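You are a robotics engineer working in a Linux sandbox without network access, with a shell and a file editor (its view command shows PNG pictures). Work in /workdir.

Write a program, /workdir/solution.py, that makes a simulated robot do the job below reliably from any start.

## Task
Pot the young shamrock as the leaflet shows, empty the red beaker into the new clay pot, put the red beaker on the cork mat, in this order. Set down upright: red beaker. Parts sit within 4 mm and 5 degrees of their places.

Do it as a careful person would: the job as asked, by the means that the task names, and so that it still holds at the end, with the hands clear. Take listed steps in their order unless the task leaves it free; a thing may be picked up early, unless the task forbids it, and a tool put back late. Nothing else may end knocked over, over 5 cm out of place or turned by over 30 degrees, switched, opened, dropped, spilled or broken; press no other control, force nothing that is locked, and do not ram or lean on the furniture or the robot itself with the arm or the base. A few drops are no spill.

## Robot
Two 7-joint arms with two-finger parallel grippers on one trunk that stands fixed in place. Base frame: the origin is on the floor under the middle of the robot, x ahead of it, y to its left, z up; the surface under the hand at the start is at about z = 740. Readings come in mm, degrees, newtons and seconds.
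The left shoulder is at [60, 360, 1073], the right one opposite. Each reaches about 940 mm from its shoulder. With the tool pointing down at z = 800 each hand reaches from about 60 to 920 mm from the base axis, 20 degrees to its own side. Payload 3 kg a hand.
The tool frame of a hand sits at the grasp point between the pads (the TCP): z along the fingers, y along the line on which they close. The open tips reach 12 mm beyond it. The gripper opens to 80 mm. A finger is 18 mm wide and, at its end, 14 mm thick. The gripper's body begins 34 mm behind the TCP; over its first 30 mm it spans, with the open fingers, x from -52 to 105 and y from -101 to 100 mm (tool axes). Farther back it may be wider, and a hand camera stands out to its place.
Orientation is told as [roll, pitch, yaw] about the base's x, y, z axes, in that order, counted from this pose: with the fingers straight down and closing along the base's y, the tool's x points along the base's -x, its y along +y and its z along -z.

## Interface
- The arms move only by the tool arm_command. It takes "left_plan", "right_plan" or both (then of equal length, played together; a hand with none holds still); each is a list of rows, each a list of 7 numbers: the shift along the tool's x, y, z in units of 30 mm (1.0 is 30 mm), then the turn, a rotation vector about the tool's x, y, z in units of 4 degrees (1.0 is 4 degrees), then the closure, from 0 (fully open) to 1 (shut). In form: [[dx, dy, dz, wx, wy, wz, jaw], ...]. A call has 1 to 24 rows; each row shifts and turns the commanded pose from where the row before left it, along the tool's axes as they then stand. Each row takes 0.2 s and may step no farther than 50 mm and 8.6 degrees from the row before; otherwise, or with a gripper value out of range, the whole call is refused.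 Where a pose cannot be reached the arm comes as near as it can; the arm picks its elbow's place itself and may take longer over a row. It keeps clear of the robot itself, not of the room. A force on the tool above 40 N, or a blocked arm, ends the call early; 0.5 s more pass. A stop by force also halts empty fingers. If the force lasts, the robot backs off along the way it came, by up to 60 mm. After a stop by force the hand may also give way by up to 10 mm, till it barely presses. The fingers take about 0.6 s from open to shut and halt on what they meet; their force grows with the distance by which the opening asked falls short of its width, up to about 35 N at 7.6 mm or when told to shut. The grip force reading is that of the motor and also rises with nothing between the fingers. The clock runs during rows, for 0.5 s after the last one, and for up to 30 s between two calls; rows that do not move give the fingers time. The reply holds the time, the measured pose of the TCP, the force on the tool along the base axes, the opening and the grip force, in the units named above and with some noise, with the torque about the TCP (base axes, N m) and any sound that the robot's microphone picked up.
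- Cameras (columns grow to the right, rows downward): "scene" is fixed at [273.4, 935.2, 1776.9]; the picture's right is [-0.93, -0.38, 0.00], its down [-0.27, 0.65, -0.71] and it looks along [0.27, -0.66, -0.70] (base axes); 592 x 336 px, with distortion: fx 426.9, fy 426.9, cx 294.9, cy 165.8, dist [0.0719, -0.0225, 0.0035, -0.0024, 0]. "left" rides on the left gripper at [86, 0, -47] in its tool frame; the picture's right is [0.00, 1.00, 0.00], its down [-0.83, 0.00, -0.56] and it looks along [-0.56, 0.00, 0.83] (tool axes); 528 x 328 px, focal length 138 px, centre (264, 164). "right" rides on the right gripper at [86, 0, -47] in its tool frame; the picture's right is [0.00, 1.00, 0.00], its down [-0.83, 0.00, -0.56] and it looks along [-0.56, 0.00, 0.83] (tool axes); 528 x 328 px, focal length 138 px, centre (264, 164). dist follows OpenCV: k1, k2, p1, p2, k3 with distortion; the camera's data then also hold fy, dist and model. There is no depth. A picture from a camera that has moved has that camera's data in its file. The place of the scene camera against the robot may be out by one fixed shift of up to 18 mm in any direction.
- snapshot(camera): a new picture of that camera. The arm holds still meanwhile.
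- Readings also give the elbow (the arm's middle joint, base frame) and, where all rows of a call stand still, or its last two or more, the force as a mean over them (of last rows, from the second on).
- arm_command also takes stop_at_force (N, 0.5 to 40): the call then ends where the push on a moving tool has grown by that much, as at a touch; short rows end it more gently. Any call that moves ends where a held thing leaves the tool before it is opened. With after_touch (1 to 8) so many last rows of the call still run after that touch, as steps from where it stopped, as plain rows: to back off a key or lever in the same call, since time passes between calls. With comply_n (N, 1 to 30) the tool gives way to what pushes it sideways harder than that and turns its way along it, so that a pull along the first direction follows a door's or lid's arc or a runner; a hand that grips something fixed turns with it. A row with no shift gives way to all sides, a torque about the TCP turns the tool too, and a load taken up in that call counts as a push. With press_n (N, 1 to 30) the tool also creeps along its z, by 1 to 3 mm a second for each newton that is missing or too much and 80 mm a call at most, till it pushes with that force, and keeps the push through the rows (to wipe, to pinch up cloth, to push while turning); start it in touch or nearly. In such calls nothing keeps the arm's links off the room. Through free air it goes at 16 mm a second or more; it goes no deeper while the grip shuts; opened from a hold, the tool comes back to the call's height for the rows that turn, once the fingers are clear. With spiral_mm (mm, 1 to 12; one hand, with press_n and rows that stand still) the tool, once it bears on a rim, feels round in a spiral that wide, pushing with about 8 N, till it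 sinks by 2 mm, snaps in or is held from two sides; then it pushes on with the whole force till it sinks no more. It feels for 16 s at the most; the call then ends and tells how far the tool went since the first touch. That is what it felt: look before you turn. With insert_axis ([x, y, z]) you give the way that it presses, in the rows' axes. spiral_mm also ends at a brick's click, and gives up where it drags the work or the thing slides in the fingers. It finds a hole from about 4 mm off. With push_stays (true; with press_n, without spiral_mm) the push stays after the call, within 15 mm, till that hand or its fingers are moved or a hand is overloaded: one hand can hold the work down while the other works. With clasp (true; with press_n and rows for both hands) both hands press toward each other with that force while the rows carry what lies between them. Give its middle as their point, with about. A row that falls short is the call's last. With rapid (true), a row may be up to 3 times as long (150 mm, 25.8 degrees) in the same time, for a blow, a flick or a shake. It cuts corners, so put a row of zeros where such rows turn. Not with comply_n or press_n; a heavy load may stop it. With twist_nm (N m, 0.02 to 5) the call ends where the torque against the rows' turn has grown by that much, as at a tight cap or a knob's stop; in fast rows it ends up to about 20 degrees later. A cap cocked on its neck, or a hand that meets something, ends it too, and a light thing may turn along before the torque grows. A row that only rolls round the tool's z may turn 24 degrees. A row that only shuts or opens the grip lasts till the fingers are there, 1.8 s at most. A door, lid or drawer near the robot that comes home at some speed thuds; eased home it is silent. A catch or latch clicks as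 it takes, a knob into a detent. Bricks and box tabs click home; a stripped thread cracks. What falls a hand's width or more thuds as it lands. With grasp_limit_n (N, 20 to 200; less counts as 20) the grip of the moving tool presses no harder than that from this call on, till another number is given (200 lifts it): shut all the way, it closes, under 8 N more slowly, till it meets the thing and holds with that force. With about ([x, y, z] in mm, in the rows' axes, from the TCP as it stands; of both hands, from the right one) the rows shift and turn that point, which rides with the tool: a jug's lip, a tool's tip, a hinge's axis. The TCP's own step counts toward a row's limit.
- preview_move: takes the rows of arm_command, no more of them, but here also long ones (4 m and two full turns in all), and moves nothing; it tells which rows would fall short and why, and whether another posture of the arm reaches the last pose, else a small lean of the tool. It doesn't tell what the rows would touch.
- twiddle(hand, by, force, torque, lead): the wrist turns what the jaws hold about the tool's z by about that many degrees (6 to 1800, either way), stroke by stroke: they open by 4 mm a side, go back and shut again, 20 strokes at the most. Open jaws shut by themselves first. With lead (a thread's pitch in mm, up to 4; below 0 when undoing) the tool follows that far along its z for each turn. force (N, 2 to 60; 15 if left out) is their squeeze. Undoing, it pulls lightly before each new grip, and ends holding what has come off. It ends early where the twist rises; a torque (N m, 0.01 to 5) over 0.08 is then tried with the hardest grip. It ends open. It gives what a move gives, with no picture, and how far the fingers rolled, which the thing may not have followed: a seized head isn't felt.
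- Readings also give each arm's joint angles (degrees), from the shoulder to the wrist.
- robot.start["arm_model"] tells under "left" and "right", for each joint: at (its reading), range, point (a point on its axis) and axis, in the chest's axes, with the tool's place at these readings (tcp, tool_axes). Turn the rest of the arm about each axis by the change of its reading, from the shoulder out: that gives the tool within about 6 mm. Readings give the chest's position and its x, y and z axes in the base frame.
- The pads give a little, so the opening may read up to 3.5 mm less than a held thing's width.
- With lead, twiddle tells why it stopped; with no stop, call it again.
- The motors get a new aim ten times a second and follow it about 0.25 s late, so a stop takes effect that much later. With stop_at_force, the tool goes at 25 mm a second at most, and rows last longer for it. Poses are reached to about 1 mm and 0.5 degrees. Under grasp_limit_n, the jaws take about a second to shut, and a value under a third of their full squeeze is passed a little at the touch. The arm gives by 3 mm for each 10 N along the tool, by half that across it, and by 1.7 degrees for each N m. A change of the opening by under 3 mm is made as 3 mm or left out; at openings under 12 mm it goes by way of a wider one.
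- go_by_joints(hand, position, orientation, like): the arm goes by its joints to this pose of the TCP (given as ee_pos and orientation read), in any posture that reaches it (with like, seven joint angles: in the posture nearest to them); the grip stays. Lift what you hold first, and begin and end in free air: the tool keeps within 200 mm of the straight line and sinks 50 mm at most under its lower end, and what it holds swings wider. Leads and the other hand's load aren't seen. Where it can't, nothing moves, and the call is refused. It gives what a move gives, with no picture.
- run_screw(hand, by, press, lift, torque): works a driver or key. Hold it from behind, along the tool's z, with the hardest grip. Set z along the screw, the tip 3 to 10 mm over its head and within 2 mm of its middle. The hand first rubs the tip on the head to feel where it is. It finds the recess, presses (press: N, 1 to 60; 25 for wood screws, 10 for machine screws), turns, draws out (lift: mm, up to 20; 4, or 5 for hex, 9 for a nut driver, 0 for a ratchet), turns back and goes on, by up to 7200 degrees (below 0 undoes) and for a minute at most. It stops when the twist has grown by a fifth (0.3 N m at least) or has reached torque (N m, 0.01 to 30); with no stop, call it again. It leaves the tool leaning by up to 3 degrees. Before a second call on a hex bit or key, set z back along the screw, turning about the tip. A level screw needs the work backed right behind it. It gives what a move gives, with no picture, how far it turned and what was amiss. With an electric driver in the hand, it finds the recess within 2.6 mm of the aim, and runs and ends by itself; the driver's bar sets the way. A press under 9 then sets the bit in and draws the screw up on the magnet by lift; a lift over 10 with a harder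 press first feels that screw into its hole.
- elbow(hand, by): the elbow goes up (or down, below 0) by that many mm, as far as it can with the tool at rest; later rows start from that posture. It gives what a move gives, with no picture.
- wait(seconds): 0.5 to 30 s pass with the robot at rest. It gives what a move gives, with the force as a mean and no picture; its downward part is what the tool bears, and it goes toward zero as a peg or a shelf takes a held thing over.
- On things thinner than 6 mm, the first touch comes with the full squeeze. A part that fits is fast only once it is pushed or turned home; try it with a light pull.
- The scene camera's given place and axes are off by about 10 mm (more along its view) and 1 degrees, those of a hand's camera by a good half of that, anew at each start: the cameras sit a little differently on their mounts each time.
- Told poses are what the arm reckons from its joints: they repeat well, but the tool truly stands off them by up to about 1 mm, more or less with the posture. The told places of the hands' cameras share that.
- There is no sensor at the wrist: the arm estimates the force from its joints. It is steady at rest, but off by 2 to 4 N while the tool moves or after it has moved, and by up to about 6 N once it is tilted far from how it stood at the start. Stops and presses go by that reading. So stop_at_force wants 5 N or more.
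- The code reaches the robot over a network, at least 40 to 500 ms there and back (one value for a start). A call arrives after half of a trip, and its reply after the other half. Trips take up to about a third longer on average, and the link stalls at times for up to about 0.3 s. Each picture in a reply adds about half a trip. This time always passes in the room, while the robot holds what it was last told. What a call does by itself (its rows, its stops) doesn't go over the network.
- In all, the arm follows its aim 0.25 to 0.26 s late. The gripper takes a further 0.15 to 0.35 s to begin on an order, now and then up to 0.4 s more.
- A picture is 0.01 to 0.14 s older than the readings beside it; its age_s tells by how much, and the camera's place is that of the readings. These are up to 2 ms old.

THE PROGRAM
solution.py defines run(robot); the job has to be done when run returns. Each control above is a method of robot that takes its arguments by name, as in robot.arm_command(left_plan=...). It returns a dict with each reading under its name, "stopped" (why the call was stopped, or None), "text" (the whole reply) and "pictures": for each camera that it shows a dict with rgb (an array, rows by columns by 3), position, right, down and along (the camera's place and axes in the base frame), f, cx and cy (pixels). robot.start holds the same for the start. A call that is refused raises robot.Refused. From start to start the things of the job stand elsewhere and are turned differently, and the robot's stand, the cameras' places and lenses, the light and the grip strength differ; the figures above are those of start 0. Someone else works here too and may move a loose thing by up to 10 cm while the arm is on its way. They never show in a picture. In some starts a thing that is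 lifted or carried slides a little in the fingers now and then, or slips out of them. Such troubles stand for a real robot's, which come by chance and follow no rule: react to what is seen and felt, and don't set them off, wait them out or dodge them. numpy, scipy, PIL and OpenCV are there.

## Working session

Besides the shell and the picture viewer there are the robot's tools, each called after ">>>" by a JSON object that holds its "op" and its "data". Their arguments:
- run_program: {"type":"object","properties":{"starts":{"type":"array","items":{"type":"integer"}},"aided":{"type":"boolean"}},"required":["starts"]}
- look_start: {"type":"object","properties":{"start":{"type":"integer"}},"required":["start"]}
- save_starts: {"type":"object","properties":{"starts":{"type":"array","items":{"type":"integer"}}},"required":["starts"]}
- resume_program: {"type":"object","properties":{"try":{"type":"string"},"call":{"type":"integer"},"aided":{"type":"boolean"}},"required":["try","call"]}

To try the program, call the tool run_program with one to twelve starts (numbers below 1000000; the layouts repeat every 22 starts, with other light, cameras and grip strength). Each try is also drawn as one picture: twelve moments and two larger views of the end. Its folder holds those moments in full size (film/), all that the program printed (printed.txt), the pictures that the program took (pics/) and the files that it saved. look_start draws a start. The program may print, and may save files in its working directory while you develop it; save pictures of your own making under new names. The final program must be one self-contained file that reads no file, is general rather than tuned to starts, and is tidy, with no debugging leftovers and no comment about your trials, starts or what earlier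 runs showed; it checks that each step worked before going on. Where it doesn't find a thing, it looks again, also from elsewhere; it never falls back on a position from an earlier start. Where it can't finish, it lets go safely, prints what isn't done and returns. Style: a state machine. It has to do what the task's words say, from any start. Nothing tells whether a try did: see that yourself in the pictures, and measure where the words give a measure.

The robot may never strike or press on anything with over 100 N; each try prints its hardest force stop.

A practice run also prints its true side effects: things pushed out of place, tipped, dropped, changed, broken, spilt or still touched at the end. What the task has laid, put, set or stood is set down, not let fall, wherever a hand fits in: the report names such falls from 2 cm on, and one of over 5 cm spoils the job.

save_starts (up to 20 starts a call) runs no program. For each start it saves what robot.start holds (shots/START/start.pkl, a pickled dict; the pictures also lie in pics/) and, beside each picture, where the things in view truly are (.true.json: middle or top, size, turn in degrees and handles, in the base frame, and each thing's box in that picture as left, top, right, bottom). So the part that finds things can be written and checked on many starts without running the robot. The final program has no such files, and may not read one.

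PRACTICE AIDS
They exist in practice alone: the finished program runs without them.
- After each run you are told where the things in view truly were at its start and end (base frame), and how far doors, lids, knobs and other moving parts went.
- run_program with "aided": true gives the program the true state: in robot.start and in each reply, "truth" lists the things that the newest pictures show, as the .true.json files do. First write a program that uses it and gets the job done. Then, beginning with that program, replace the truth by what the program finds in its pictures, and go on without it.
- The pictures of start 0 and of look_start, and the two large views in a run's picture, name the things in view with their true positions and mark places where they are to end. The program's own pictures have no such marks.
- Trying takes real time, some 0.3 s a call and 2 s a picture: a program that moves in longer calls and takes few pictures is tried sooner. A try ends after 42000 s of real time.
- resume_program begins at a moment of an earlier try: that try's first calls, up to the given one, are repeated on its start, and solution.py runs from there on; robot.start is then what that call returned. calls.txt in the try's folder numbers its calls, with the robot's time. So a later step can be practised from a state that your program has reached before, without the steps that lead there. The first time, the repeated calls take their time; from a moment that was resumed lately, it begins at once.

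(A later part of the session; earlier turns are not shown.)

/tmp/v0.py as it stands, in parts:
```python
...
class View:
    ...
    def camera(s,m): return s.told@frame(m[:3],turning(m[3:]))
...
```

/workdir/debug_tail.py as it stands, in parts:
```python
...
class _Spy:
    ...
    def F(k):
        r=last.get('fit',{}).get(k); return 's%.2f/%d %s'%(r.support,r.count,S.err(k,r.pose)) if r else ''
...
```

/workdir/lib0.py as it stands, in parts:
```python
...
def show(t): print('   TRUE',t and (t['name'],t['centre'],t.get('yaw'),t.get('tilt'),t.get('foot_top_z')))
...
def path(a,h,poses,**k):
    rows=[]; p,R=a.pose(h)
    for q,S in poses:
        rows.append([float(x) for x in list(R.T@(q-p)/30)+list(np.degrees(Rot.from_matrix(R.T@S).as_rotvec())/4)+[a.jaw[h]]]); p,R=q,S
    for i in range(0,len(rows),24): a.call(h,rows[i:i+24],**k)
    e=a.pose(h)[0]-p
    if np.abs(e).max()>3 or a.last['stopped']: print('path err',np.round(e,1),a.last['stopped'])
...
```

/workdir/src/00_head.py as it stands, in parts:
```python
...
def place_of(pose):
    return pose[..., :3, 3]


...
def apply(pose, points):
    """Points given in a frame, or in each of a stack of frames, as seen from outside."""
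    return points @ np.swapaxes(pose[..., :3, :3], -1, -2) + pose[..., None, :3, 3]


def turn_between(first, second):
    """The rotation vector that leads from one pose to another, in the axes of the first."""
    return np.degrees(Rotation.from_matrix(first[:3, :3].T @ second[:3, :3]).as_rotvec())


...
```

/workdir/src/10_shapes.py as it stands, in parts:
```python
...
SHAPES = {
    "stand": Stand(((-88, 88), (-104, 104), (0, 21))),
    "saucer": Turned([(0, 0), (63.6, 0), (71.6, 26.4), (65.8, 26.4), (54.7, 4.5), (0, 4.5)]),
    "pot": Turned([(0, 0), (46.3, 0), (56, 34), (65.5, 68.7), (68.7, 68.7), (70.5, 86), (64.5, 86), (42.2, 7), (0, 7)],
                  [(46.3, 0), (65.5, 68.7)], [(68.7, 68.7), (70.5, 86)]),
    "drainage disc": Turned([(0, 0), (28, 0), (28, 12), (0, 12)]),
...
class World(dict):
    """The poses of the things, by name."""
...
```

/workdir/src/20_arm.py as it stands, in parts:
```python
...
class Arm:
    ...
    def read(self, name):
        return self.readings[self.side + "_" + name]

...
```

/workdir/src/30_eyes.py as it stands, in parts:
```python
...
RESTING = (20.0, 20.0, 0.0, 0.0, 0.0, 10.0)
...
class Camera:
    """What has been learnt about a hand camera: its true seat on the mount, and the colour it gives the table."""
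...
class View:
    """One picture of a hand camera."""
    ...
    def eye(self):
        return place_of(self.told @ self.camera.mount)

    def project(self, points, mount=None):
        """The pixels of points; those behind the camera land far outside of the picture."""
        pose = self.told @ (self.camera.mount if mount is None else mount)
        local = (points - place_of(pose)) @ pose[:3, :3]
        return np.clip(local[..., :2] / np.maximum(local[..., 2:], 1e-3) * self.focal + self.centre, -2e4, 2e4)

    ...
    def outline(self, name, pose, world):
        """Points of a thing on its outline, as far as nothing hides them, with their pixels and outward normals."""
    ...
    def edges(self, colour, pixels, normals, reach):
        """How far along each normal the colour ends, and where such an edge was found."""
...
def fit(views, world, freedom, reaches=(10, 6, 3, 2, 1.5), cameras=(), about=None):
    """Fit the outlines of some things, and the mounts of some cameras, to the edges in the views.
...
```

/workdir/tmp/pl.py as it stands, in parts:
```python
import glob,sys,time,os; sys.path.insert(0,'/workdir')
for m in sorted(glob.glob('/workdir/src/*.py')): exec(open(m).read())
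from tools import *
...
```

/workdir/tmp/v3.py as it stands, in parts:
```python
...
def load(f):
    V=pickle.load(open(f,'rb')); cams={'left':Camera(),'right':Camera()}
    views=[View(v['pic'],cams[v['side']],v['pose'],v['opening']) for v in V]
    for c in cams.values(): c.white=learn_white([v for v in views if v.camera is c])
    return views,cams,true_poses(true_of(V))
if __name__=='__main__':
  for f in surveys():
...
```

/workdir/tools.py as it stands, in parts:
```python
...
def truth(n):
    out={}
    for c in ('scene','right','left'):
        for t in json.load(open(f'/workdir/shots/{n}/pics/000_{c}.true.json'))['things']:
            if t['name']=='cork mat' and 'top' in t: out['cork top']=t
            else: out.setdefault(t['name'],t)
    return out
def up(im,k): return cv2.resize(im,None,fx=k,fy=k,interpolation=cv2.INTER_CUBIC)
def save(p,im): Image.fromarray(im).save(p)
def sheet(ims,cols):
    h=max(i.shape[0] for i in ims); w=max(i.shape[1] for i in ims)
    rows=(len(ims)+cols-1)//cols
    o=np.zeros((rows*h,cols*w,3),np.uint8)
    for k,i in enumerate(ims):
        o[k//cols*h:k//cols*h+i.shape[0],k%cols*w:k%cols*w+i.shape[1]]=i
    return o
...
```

>>> {"op": "run_program", "data": {"starts": [4,3], "aided": true}}

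```text
start 4: the program ran to its end; ended at 595 s after 339 calls; force stops 0; side effects: none; picture: runs/036_start4/film.png
truly, at the start (base frame, mm): wooden pot stand middle [677.0, 42.0, 750.0], turned -63.0 degrees; yellow name label middle [623.0, -138.0, 769.0], turned -99.0 degrees; glazed saucer middle [651.0, 270.0, 753.0], turned -168.0 degrees; new clay pot middle [854.0, 396.0, 783.0], turned 87.0 degrees; drainage disc middle [583.0, 439.0, 746.0], turned -116.0 degrees; coir disc middle [717.0, 411.0, 747.0], turned 50.0 degrees; young shamrock middle [745.0, -314.0, 763.0], turned 125.0 degrees; red beaker middle [787.0, -162.0, 810.0], turned 85.0 degrees; cork mat top [589.0, -290.0, 745.0], turned -87.0 degrees; first young leaf tuft middle [722.0, -296.0, 830.0], turned to 0.0 degrees (shut -45.0, open 60.0); second young leaf tuft middle [723.0, -330.0, 834.0], turned to 0.0 degrees (shut -45.0, open 60.0); fifth young leaf tuft middle [754.0, -288.0, 834.0], turned to 0.0 degrees (shut -45.0, open 60.0); third young leaf tuft middle [754.0, -338.0, 838.0], turned to 0.0 degrees (shut -45.0, open 60.0); fourth young leaf tuft middle [772.0, -314.0, 836.0], turned to 0.0 degrees (shut -45.0, open 60.0); little label block middle [623.0, -138.0, 750.0], turned -99.0 degrees; cork mat middle [589.0, -290.0, 743.0], turned -87.0 degrees
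truly, at the end (base frame, mm): wooden pot stand middle [677.0, 42.0, 750.0], turned -63.0 degrees; yellow name label middle [599.0, 2.0, 769.0], turned -63.0 degrees; glazed saucer middle [690.0, 48.0, 759.0], turned 159.0 degrees; new clay pot middle [691.0, 51.0, 795.0], turned 53.0 degrees; young shamrock middle [690.0, 51.0, 807.0], turned 160.0 degrees; red beaker middle [787.0, -162.0, 810.0], turned 85.0 degrees; cork mat top [589.0, -290.0, 745.0], turned -87.0 degrees
truly, parts that move: first young leaf tuft turns from -45 (shut) to 60 (open) degrees: 0 at the start, -2.1 to 2 on the way, -0.7 at the end; second young leaf tuft turns from -45 (shut) to 60 (open) degrees: 0 at the start, -18.6 to 0 on the way, -0.6 at the end; fifth young leaf tuft turns from -45 (shut) to 60 (open) degrees: 0 at the start, -41.6 to 0 on the way, -0.6 at the end; third young leaf tuft turns from -45 (shut) to 60 (open) degrees: 0 at the start, 0 to 0.1 on the way, 0.1 at the end; fourth young leaf tuft turns from -45 (shut) to 60 (open) degrees: 0 at the start, 0 to 0.1 on the way, 0 at the end
Stopped: too many tries at the soil
soil: not done
beaker: not done

start 3: the program ran to its end; ended at 227 s after 128 calls; force stops 0; side effects: none; picture: runs/036_start3/film.png
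truly, at the start (base frame, mm): wooden pot stand middle [741.0, 20.0, 750.0], turned -89.0 degrees; yellow name label middle [632.0, -127.0, 769.0], turned -100.0 degrees; glazed saucer middle [639.0, 271.0, 753.0], turned -81.0 degrees; new clay pot middle [852.0, 247.0, 783.0], turned -76.0 degrees; drainage disc middle [782.0, 441.0, 746.0], turned -102.0 degrees; coir disc middle [615.0, 434.0, 747.0], turned 7.0 degrees; young shamrock middle [670.0, -422.0, 763.0], turned 180.0 degrees; red beaker middle [753.0, -165.0, 810.0], turned 157.0 degrees; cork mat top [625.0, -265.0, 745.0], turned -118.0 degrees; fifth young leaf tuft middle [655.0, -400.0, 834.0], turned to 0.0 degrees (shut -45.0, open 60.0); fourth young leaf tuft middle [686.0, -401.0, 836.0], turned to 0.0 degrees (shut -45.0, open 60.0); first young leaf tuft middle [642.0, -430.0, 830.0], turned to 0.0 degrees (shut -45.0, open 60.0); third young leaf tuft middle [695.0, -429.0, 838.0], turned to 0.0 degrees (shut -45.0, open 60.0); second young leaf tuft middle [670.0, -450.0, 834.0], turned to 0.0 degrees (shut -45.0, open 60.0)
truly, at the end (base frame, mm): wooden pot stand middle [741.0, 20.0, 750.0], turned -89.0 degrees; yellow name label middle [632.0, -127.0, 769.0], turned -100.0 degrees; glazed saucer middle [759.0, 20.0, 759.0], turned -62.0 degrees; new clay pot middle [759.0, 21.0, 795.0], turned -86.0 degrees; drainage disc middle [758.0, 20.0, 765.0], turned -117.0 degrees; coir disc middle [615.0, 434.0, 747.0], turned 7.0 degrees; young shamrock middle [670.0, -422.0, 763.0], turned 180.0 degrees; red beaker middle [753.0, -165.0, 810.0], turned 157.0 degrees; cork mat top [625.0, -265.0, 745.0], turned -118.0 degrees; first young leaf tuft middle [642.0, -430.0, 830.0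], turned to 0.0 degrees (shut -45.0, open 60.0); fifth young leaf tuft middle [655.0, -400.0, 834.0], turned to 0.0 degrees (shut -45.0, open 60.0); second young leaf tuft middle [670.0, -450.0, 834.0], turned to 0.0 degrees (shut -45.0, open 60.0); third young leaf tuft middle [695.0, -429.0, 838.0], turned to 0.0 degrees (shut -45.0, open 60.0); fourth young leaf tuft middle [686.0, -401.0, 836.0], turned to 0.0 degrees (shut -45.0, open 60.0)
truly, parts that move: fifth young leaf tuft turns from -45 (shut) to 60 (open) degrees: 0 at the start, 0 to 0 on the way, 0 at the end; fourth young leaf tuft turns from -45 (shut) to 60 (open) degrees: 0 at the start, 0 to 0 on the way, 0 at the end; first young leaf tuft turns from -45 (shut) to 60 (open) degrees: 0 at the start, 0 to 0 on the way, 0 at the end; third young leaf tuft turns from -45 (shut) to 60 (open) degrees: 0 at the start, 0 to 0 on the way, 0 at the end; second young leaf tuft turns from -45 (shut) to 60 (open) degrees: 0 at the start, 0 to 0 on the way, 0 at the end
Stopped: cannot find the drainage disc
drainage disc: not done
coir disc: not done
shamrock: not done
label: not done
soil: not done
beaker: not done
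```

```bash
cd /workdir; wc -l src/*; cut -c1-210 runs/036_start4/log.txt | head -95; echo; cut -c1-210 runs/036_start3/log.txt
```

```text
  108 src/00_head.py
  126 src/10_shapes.py
  163 src/20_arm.py
  278 src/30_eyes.py
  298 src/40_planner.py
  360 src/50_job.py
 1333 total
 45.8 #26 examine v11 shamrock True 0.96 e(0.2,0.6,0.0 y1) 
 45.8 #26 survey sauce(-1.6,0.3,0.2) pote(-1.4,-0.5,0.0) beake(-1.1,0.2,0.0) stane(-1.2,0.8,0.5 y0) mate(0.0,-0.2,-0.2 y0) shame(0.2,0.6,0.0 y1) bloce(-0.7,0.2,0.5) labee(-0.7,0.2,0.0 y0) coire(-1.4,-0.6,-0.5) 
 45.8 #26 choose == saucer: saucer left grip1 cost6  (1s cpu)
 54.7 #30 confirm v12 saucer True s0.95/172 e(-1.0,0.2,0.2) 
 57.5 #32 confirm v13 saucer True s0.69/118 e(-0.9,-0.2,0.2) 
 61.4 #36 weigh_up v14 True o4.9 priore(-0.9,-1.0,1.1 t1/3) s0.89/135 e(-0.5,-0.1,-0.9 t2/3) 
 61.4 #36 grasp open 4.9 -> carry 
 64.6 #38 weigh_up v15 True o4.9 priore(-0.4,0.2,-0.6 t0/1) s0.81/123 e(-0.3,1.1,0.5 t0/1) 
 64.6 #38 confirm v15 stand True s0.94/97 e(-1.2,0.6,0.5 y0) 
 66.5 #40 weigh_up v16 True o4.9 priore(-0.7,1.3,1.2) s0.84/128 e(-1.0,1.1,0.5) 
 66.5 #40 confirm v16 stand True s0.74/89 e(-1.0,0.7,0.5 y0) 
 73.1 #44 set_down -> check goal z760 TRUEMISS 1.8 z746 tilt0 
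 76.0 #46 examine v17 saucer True s1.00/200 e(-0.0,1.0,-0.8) s1.00/200 e(-0.7,1.2,0.5 y0) 
 76.0 #46 check saucer TRUEMISS 1.8 z746 tilt0 todo 7  
 76.0 #46 choose == pot: pot left grip1 cost3  (0s cpu)
 79.0 #48 confirm v18 pot True s0.87/167 e(-0.9,0.4,0.0) 
 81.9 #50 confirm v19 pot True s0.66/120 e(-0.5,0.2,0.0) 
 86.0 #54 weigh_up v20 True o7.3 priore(1.0,0.5,0.7 t0/1) s0.59/99 e(0.2,-0.4,-0.0 t1/1) 
 86.0 #54 grasp open 7.3 -> carry 
 90.3 #56 weigh_up v21 True o7.3 priore(0.5,-0.6,-0.4 t1/0) s0.72/121 e(-0.5,-0.3,-0.1) 
 90.3 #56 confirm v21 stand True s0.99/121 e(-0.9,0.4,0.5 y0) 
 97.8 #60 set_down -> check goal z752 TRUEMISS 1.8 z752 tilt0 
100.0 #62 examine v22 pot True s0.82/164 e(1.4,0.8,-0.5) s0.75/89 e(-1.6,1.2,0.5 y0) 
100.0 #62 check pot TRUEMISS 1.8 z752 tilt0 todo 6  
100.0 #62 choose == drainage disc: drainage disc left grip3 cost8  (1s cpu)
105.2 #63    MOVED drainage disc [583.0, 439.0, 746.0] [-15.  59.   0.] yaw 0.0 tilt 0 arm_command tcp [ 144. -326.  214.] -> [ 5.  3. 56.]
105.2 #64 confirm v23 drainage disc False s0.00/0 e(14.0,-58.7,0.0) 
105.2 #64 approach -> recover 
111.1 #69 find v25 drainage disc True 0.91 s0.86/89 e(-1.7,0.2,0.0) 
111.1 #69 recover -> choose 
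111.1 #69 choose == drainage disc: drainage disc left grip3 cost8  (1s cpu)
114.8 #71 confirm v26 drainage disc True s0.63/79 e(-0.5,0.3,0.0) 
117.5 #73 confirm v27 drainage disc True s0.56/97 e(-1.3,0.7,0.0) 
122.2 #77 weigh_up v28 True o53.7 priore(-1.2,0.6,0.0) s0.66/75 e(0.7,1.4,0.2 t4/0) 
122.2 #77 grasp open 53.7 -> carry 
127.7 #79 weigh_up v29 True o53.7 priore(0.9,0.5,0.2 t0/4) s0.28/29 e(7.6,0.1,1.6 t1/4) 
127.7 #79 confirm v29 stand True s0.98/110 e(-1.2,0.7,0.5 y0) 
134.1 #82    MOVED drainage disc [689.0, 51.0, 798.0] [ -1.  -3. -33.] yaw 0.0 tilt 0 arm_command tcp [-1. -1. 12.] -> [-1. -1. 12.]
136.1 #83 set_down -> check goal z793 TRUEMISS 3.5 z759 tilt0 
145.3 #88 examine v30 drainage disc True s0.31/31 e(-0.7,0.5,0.0) s0.91/39 e(-1.2,0.9,0.5 y0) 
145.3 #88 check drainage disc TRUEMISS 3.5 z759 tilt0 todo 5  
145.3 #88 choose == coir disc: coir disc left grip1 cost6  (2s cpu)
149.5 #90 confirm v31 coir disc True s0.66/83 e(-0.6,0.3,-0.5) 
152.1 #92 confirm v32 coir disc True s0.57/94 e(-0.3,0.9,-0.5) 
156.8 #96 weigh_up v33 True o53.2 priore(1.2,0.7,0.4) s0.95/110 e(0.6,1.5,-0.5 t1/0) 
156.8 #96 grasp open 53.2 -> carry 
161.6 #98 weigh_up v34 True o53.2 priore(1.1,0.7,-0.9 t0/1) s0.97/114 e(0.0,0.4,-0.8 t1/1) 
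161.6 #98 confirm v34 stand True s0.96/128 e(-1.2,1.0,0.5 y0) 
163.5 #100 weigh_up v35 True o53.2 priore(-0.2,1.4,-0.4 t0/2) s0.83/97 e(-0.1,1.3,0.1 t0/2) 
163.5 #100 confirm v35 stand True s0.96/82 e(-1.3,1.1,0.5 y1) 
169.1 #103    MOVED coir disc [691.0, 50.0, 793.0] [ -3.  -1. -16.] yaw 0.0 tilt 0 arm_command tcp [ 0.  1. 12.] -> [ 0.  1. 12.]
171.1 #104 set_down -> check goal z787 TRUEMISS 3.3 z771 tilt0 
179.7 #109 examine v36 coir disc True s0.94/93 e(-1.2,1.0,0.5) s0.81/46 e(-1.3,1.4,0.5 y0) 
179.7 #109 check coir disc TRUEMISS 3.3 z771 tilt0 todo 4  
179.7 #109 choose == shamrock: shamrock right grip0 cost4  (0s cpu)
187.6 #113 confirm v37 shamrock True s0.46/48 e(-1.7,0.5,0.0 y1) 
190.2 #115 confirm v38 shamrock True s0.41/54 e(-1.7,-0.3,0.0 y1) 
195.3 #119 weigh_up v39 True o36.7 priore(-0.3,-1.7,-0.0 y4) s0.43/56 e(-0.1,0.3,-2.0 y4 t2/0) 
195.3 #119 grasp open 36.7 -> carry 
200.4 #121 weigh_up v40 True o34.6 priore(0.6,6.9,0.1 y7 t0/5) s0.47/61 e(-1.2,1.2,-1.2 y7 t4/5) 
200.4 #121 confirm v40 stand True s1.00/62 e(-1.0,0.9,0.5 y0) 
201.6 #123 weigh_up v41 True o34.6 priore(-1.2,1.2,-1.1 y7 t0/5) s0.41/53 e(-0.7,0.4,-2.1 y6 t0/5) 
201.6 #123 confirm v41 stand True s1.00/62 e(-1.2,0.5,0.5 y0) 
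211.1 #128 set_down -> check goal z784 TRUEMISS 2.7 z784 tilt0 
216.5 #130 examine v42 shamrock True 0.83 e(-1.2,2.8,0.0 y0) 
216.5 #130 check shamrock TRUEMISS 2.7 z784 tilt0 todo 4  
216.5 #130 choose == shamrock: shamrock right grip0 cost3  (0s cpu)
223.5 #133 confirm v43 shamrock True s0.39/41 e(-3.6,0.9,0.0 y-0) 
226.2 #135 confirm v44 shamrock True s0.39/43 e(-2.5,1.1,0.0 y-0) 
231.9 #139 weigh_up v45 True o29.4 priore(-4.8,0.5,-1.6 y-6 t0/5) s0.35/44 e(-0.0,-1.3,0.5 y-5 t4/5) 
231.9 #139 grasp open 29.4 -> carry 
233.4 #141 weigh_up v46 True o29.4 priore(1.3,-1.7,0.1 y-7 t0/5) s0.36/45 e(0.1,-1.4,-0.7 y-4 t1/5) 
233.4 #141 confirm v46 stand True s0.99/74 e(-1.2,0.6,0.5 y0) 
245.3 #146 set_down -> check goal z784 TRUEMISS 3.0 z784 tilt0 
250.8 #148 examine v47 shamrock True 0.85 e(-2.1,2.2,0.0 y0) 
250.8 #148 check shamrock TRUEMISS 3.0 z784 tilt0 todo 4  
250.8 #148 choose == shamrock: shamrock right grip0 cost2  (0s cpu)
256.7 #150 confirm v48 shamrock True s0.26/27 e(0.6,0.2,0.0 y0) 
259.4 #152 confirm v49 shamrock True s0.29/31 e(-2.1,-0.9,0.0 y0) 
264.9 #156 weigh_up v50 True o32.4 priore(-0.9,1.3,-0.5 y-1 t0/3) s0.42/55 e(-0.1,-0.7,-0.4 y-0 t2/3) 
264.9 #156 grasp open 32.4 -> carry 
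266.0 #158 weigh_up v51 True o32.4 priore(-0.5,-1.7,-0.8 y-1 t0/3) s0.42/54 e(-0.5,-0.9,-0.7 y-0 t0/3) 
266.0 #158 confirm v51 stand True s0.97/65 e(-1.3,0.5,0.5 y0) 
277.9 #163 set_down -> check goal z784 TRUEMISS 2.1 z784 tilt0 
283.5 #165 examine v52 shamrock True 0.82 e(-1.2,2.5,0.0 y0) 
283.5 #165 check shamrock TRUEMISS 2.1 z784 tilt0 todo 3  
283.5 #165 choose == label: label left grip0 cost5  (0s cpu)
292.9 #169 confirm v53 label True s0.98/115 e(-0.1,0.2,0.0 y0) 
296.3 #171 confirm v54 label True s0.98/136 e(1.2,-0.1,0.0 y0) 
301.1 #175 weigh_up v55 True o55.9 priore(0.3,-0.8,0.5 y0) s0.94/130 e(1.2,-0.6,0.4 y-0 t1/0) 
301.1 #175 grasp open 55.9 -> carry 
303.9 #177 weigh_up v56 True o55.9 priore(1.2,0.9,-0.1 y-1 t0/1) s0.96/132 e(0.2,0.9,-0.0 y-0 t1/1) 
303.9 #177 confirm v56 stand True s0.92/145 e(-1.0,1.1,0.5 y0) 
307.4 #179    STOP arm_command stopped in row 9 (left hand): the force on the tool changed by as much as was asked; the c
310.8 #180    STOP arm_command stopped in row 1 (left hand): it sank and bears again, or is held from two sides; the comm

 48.7 #26 examine v11 shamrock True 0.95 e(-1.5,1.6,0.0 y1) 
 48.7 #26 survey sauce(-1.2,1.6,0.2) pote(-0.7,1.0,0.0) beake(-0.5,0.4,0.0) stane(-0.3,1.1,0.5 y0) mate(-0.6,0.6,-0.2 y0) shame(-1.5,1.6,0.0 y1) bloce(-0.6,0.5,0.5) labee(-0.6,0.5,0.0 y-0) coire(-1.5,0.5,-0.5) 
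 48.7 #26 choose == saucer: saucer left grip0 cost6  (1s cpu)
 57.4 #30 confirm v12 saucer True s0.79/143 e(-1.7,1.1,0.2) 
 60.4 #32 confirm v13 saucer True s0.64/105 e(-2.3,1.8,0.2) 
 64.8 #36 weigh_up v14 True o6.5 priore(1.7,0.9,1.7 t0/2) s0.69/105 e(1.3,1.5,-2.1 t2/2) 
 64.8 #36 grasp open 6.5 -> carry 
 68.3 #38 weigh_up v15 True o6.5 priore(2.0,-0.3,-2.4 t0/1) s0.70/107 e(-2.1,1.3,-0.2 t2/1) 
 68.3 #38 confirm v15 stand True s0.99/113 e(-0.6,1.0,0.5 y0) 
 68.3 #38 carry -> divert 
 71.6 #40 weigh_up v16 True o6.5 priore(-2.7,0.6,0.4 t0/1) s0.93/143 e(-1.7,1.0,-0.4 t1/1) 
 75.8 #42    STOP arm_command stopped in row 9 (left hand): the force on the tool changed by as much as was asked; the c
 79.2 #44 set_down -> check goal z740 TRUEMISS 220.3 z740 tilt0 
 82.5 #46 examine v17 saucer True s0.99/199 e(-0.4,0.6,-0.8)  
 82.5 #46 check saucer TRUEMISS 220.3 z740 tilt0 todo 8  
 82.5 #46 choose == saucer: saucer left grip1 cost6  (1s cpu)
 87.8 #48 confirm v18 saucer True s0.80/146 e(-0.9,1.0,-0.8) 
 90.8 #50 confirm v19 saucer True s0.57/96 e(-1.3,0.9,-0.8) 
 95.1 #54 weigh_up v20 True o4.8 priore(-0.7,-1.0,1.5 t1/3) s0.88/135 e(-1.9,1.1,0.6 t2/3) 
 95.1 #54 grasp open 4.8 -> carry 
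 98.4 #56 weigh_up v21 True o4.8 priore(-1.5,-0.1,0.1) s0.88/133 e(-1.7,1.1,0.3) 
 98.4 #56 confirm v21 stand True s0.99/105 e(-1.4,1.3,0.5 y0) 
105.3 #60 set_down -> check goal z760 TRUEMISS 2.0 z746 tilt0 
108.0 #62 examine v22 saucer True s1.00/200 e(-1.0,-0.4,-0.8) s0.79/157 e(-0.6,0.9,0.5 y0) 
108.0 #62 check saucer TRUEMISS 2.0 z746 tilt0 todo 7  
108.0 #62 choose == pot: pot left grip0 cost2  (0s cpu)
113.4 #64 confirm v23 pot True s0.90/170 e(-1.4,1.6,0.0) 
116.3 #66 confirm v24 pot True s0.67/130 e(-1.5,1.8,0.0) 
120.9 #70 weigh_up v25 True o5.8 priore(1.6,-1.3,-0.1) s0.87/152 e(-1.0,1.5,0.3 t1/0) 
120.9 #70 grasp open 5.8 -> carry 
124.4 #72 weigh_up v26 True o5.8 priore(0.3,2.7,0.7 t0/1) s0.73/130 e(-1.1,2.0,0.5 t1/1) 
124.4 #72 confirm v26 stand True s0.98/136 e(-1.0,1.4,0.5 y0) 
129.1 #74    STOP arm_command stopped in row 12 (left hand): the force on the tool changed by as much as was asked; the 
132.4 #76 set_down -> check goal z752 TRUEMISS 2.1 z752 tilt0 
135.3 #78 examine v27 pot True s0.85/170 e(-2.5,0.2,-0.5) s0.79/99 e(-0.6,0.4,0.5 y0) 
135.3 #78 check pot TRUEMISS 2.1 z752 tilt0 todo 6  
135.3 #78 choose == drainage disc: drainage disc left grip0 cost6  (1s cpu)
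140.7 #80 confirm v28 drainage disc True s0.70/79 e(-0.7,1.1,0.0) 
143.6 #82 confirm v29 drainage disc True s0.62/93 e(-1.2,1.6,0.0) 
148.7 #86 weigh_up v30 True o54.1 priore(-1.8,0.7,0.4) s0.75/79 e(-2.2,1.5,0.4 t1/0) 
148.7 #86 grasp open 54.1 -> carry 
154.2 #88 weigh_up v31 True o54.1 priore(-1.1,2.9,-0.0 t0/1) s0.85/85 e(-1.2,1.7,-0.1 t2/1) 
154.2 #88 confirm v31 stand True s0.70/95 e(-0.9,1.8,0.5 y0) 
156.3 #90 weigh_up v32 True o54.1 priore(-1.4,1.6,-0.4 t0/1) s0.88/89 e(-0.9,1.1,-0.3 t0/1) 
156.3 #90 confirm v32 stand True s0.80/94 e(-1.0,1.6,0.5 y0) 
164.5 #94 set_down -> check goal z789 TRUEMISS 1.0 z759 tilt0 
174.7 #99 examine v33 drainage disc False s0.00/0 e(-1.6,0.8,0.0) s0.67/46 e(-0.2,1.3,0.5 y0) 
181.8 #103 find v35 drainage disc False 0.11 s0.17/13 e(-136.1,-185.1,-19.0) 
220.9 #125 find v45 drainage disc False 0.40 s0.17/11 e(343.4,257.0,-19.0) 
227.2 #128 END todo ['drainage disc', 'coir disc', 'shamrock', 'label', 'soil', 'beaker'] [] sauc 2.0 z746 tilt0 pot 2.1 z752 tilt0 drai 1.0 z759 tilt0 coir 437.4 z740 tilt0 sham 450.8 z740 tilt0 labe 147.1 z74
```

```bash
cd /workdir; cut -c1-170 runs/036_start4/log.txt | sed -n '96,112p'; cat > show.py <<'E'
# show.py run  v1:name[,name] v2:... -> tmp/a.png
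import sys,glob,pickle; sys.path.insert(0,'/workdir')
for m in sorted(glob.glob('/workdir/src/*.py')): exec(open(m).read())
from tools import up,save,sheet
def vload(run,i):
    d=pickle.load(open(glob.glob('/workdir/runs/%s*/v%03d.pkl'%(run,int(i)))[0],'rb')); c=Camera(); c.mount=d['mount']; c.white=d['white']
    T=d['told']; v=View(dict(rgb=d['rgb'],position=T[:3,3],right=T[:3,0],down=T[:3,1],along=T[:3,2],f=d['f'],cx=d['c'][0]+.5,cy=d['c'][1]+.5),c,d['tool'],d['opening'],World(d['load']))
    v.world=World(d['world']); v.world.update(v.load); v.truth=d['truth']; v.side=d['side']; return v
def overlay(v,W,names,k=2,crop=None):
    im=up(np.clip((v.rgb/255)**.75*255,0,255).astype(np.uint8),k).copy(); allu=[]
    for n in names:
        X,u,N=v.outline(n,W[n],W if n not in v.load else v.load); s,ok=v.edges(n,u,N,1.5); allu.append(v.project(apply(W[n],SHAPES[n].skin)))
        for p,o,t in zip(u,ok,s): cv2.circle(im,tuple(np.rint((p+.5)*k-.5).astype(int).tolist()),0 if k<3 else 1,(0,255,0) if o and abs(t)<.9 else (255,0,255),-1)
    if crop and allu:
        c=np.clip(np.median(allu[0],axis=0),crop,(528-crop,328-crop)).astype(int); im=im[(c[1]-crop)*k:(c[1]+crop)*k,(c[0]-crop)*k:(c[0]+crop)*k]
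    return np.ascontiguousarray(im[::-1,::-1])
ALIAS={k[:4]:k for k in SHAPES}
if __name__=='__main__':
    ims=[]; k=1; crop=None; cols=3
    for a in sys.argv[1:]:
        if a.startswith('k='): k=int(a[2:])
        elif a.startswith('crop='): crop=int(a[5:])
        elif a.startswith('cols='): cols=int(a[5:])
        elif '_' in a: run=a
        else:
            i,_,n=a.partition(':'); v=vload(run,i); ims.append(overlay(v,v.world,[ALIAS[x] for x in n.split(',') if x],k,crop))
    save('/workdir/tmp/a.png',sheet(ims,min(cols,len(ims))))
E
python3 show.py k=2 crop=80 cols=4 036_start3 33:drai 30:drai 036_start4 30:drai 29:drai 28:drai 36:coir 42:sham 40:sham
```

```text
314.0 #182 set_down -> check goal z747 TRUEMISS 0.3 z747 tilt0 
315.6 #184 examine v57 label True s0.98/57 e(-1.2,0.8,0.0 y0) s0.99/151 e(-1.3,1.2,0.5 y0) 
315.6 #184 check label TRUEMISS 0.3 z747 tilt0 todo 2  
315.6 #184 choose == soil: beaker right grip0 cost5  (0s cpu)
331.5 #191 confirm v58 beaker True s0.40/80 e(-1.9,-1.4,0.0) 
334.1 #193 confirm v59 beaker False s0.25/42 e(-2.1,0.2,0.0) 
334.1 #193 approach -> recover 
346.9 #201 find v61 beaker True 0.63 s0.71/133 e(-1.3,0.7,0.0) 
346.9 #201 recover -> choose 
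346.9 #201 choose == soil: beaker right grip0 cost5  (0s cpu)
358.5 #206 confirm v62 beaker True s0.41/82 e(-2.1,-0.7,0.0) 
361.2 #208 confirm v63 beaker False s0.28/45 e(-2.0,0.1,0.0) 
361.2 #208 approach -> recover 
374.4 #216 find v65 beaker True 0.63 s0.72/134 e(-1.3,0.8,0.0) 
374.4 #216 recover -> choose 
374.4 #216 choose == soil: beaker right grip0 cost5  (0s cpu)
385.5 #221 confirm v66 beaker True s0.42/85 e(-1.9,-1.5,0.0) 
```

View /workdir/tmp/a.png

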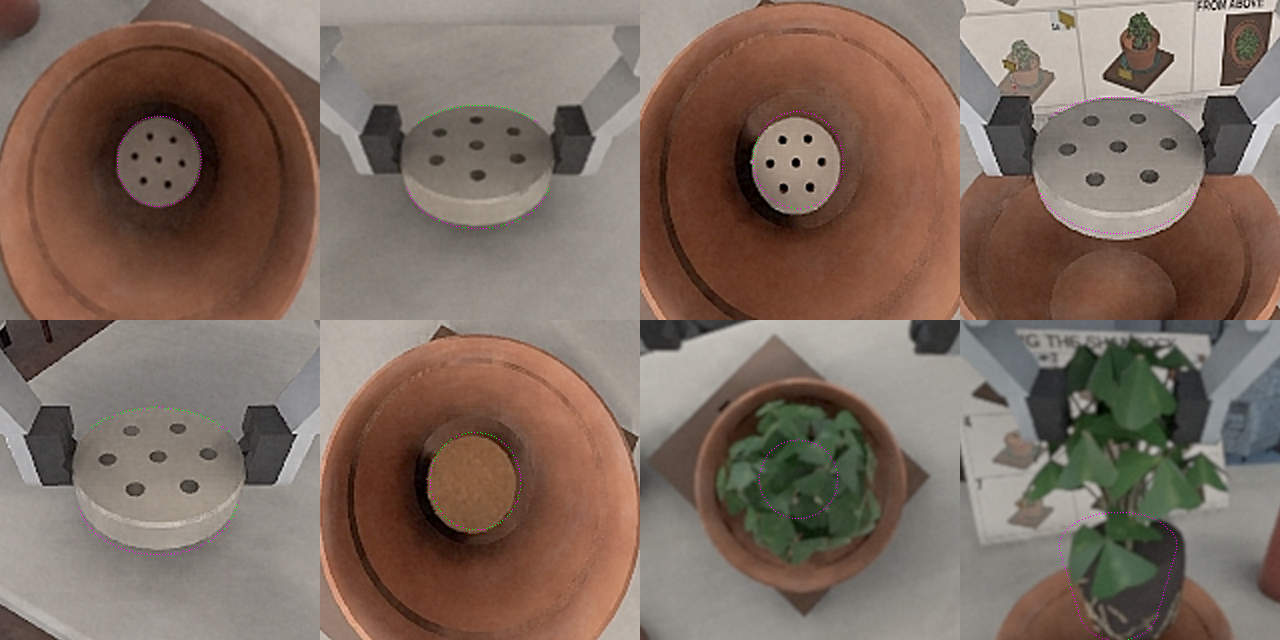

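```bash
cd /workdir; python3 show.py cols=2 036_start4 58:beak 59:beak 54:labe 56:labe,stan; head -30 runs/036_start4/calls.txt | cut -c1-150 | head -5; sed -n '180,200p' runs/036_start4/calls.txt | cut -c1-150
```

```text
1 1.0 s arm_command
2 3.5 s go_by_joints
3 4.8 s arm_command
4 4.9 s snapshot
5 8.0 s arm_command
180 310.8 s arm_command
181 312.0 s arm_command
182 314.0 s arm_command
183 315.6 s arm_command
184 315.7 s snapshot
185 317.4 s arm_command
186 320.7 s go_by_joints
187 321.7 s arm_command
188 324.8 s go_by_joints
189 327.1 s arm_command
190 331.5 s arm_command
191 331.6 s snapshot
192 334.1 s arm_command
193 334.2 s snapshot
194 336.2 s arm_command
195 339.3 s arm_command
196 341.6 s go_by_joints
197 342.6 s arm_command
198 344.7 s arm_command
199 344.8 s snapshot
200 346.9 s arm_command
```

View /workdir/tmp/a.png

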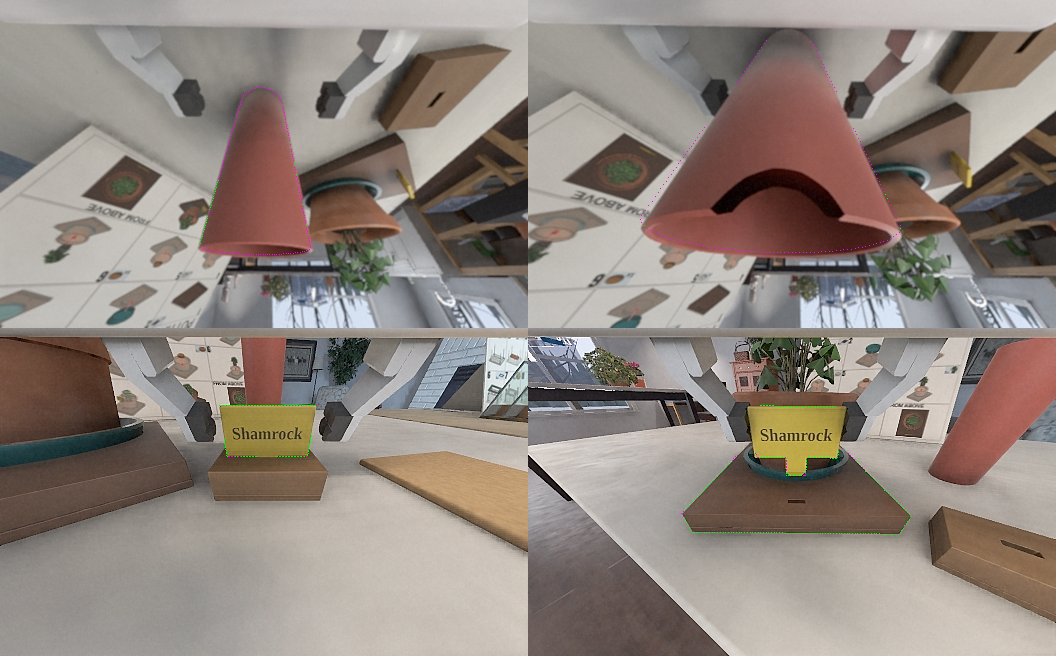

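```bash
cd /workdir; cat > /tmp/q.py <<'E'
exec(open('/workdir/show.py').read().split("if __name__")[0])
ims=[]
for run,i in (('036_start4',22),('036_start3',27)):
    v=vload(run,i); F=fit([v],v.world,{'pot':RESTING,'stand':RESTING}); W=World(v.world); W.update({k:f.pose for k,f in F.items()})
    print(np.round(v.eye),np.round(place_of(v.camera.mount),1),np.round(turn_between(np.eye(4),v.camera.mount),2),v.truth['pot'],np.round(place_of(W['pot']),1))
    ims.append(overlay(v,W,['pot','stand'],3,100))
save('tmp/a.png',sheet(ims,2))
E
python3 /tmp/q.py
```

```text
[ 689.   55. 1023.] [3.3 0.1 4.5] [-0.65 -0.3   0.3 ] {'name': 'new clay pot', 'centre': [691.0, 51.0, 795.0], 'size': [142.0, 142.0, 86.0], 'yaw': 53.0, 'tilt': 0, 'foot_top_z': [752.0, 838.0]} [692.4  51.8 751.5]
[ 750.   20. 1035.] [-2.2  5.6 -7.5] [-0.3   0.81 -0.52] {'name': 'new clay pot', 'centre': [759.0, 21.0, 795.0], 'size': [142.0, 142.0, 86.0], 'yaw': -86.0, 'tilt': 0, 'foot_top_z': [752.0, 838.0]} [756.5  21.2 751.5]
```

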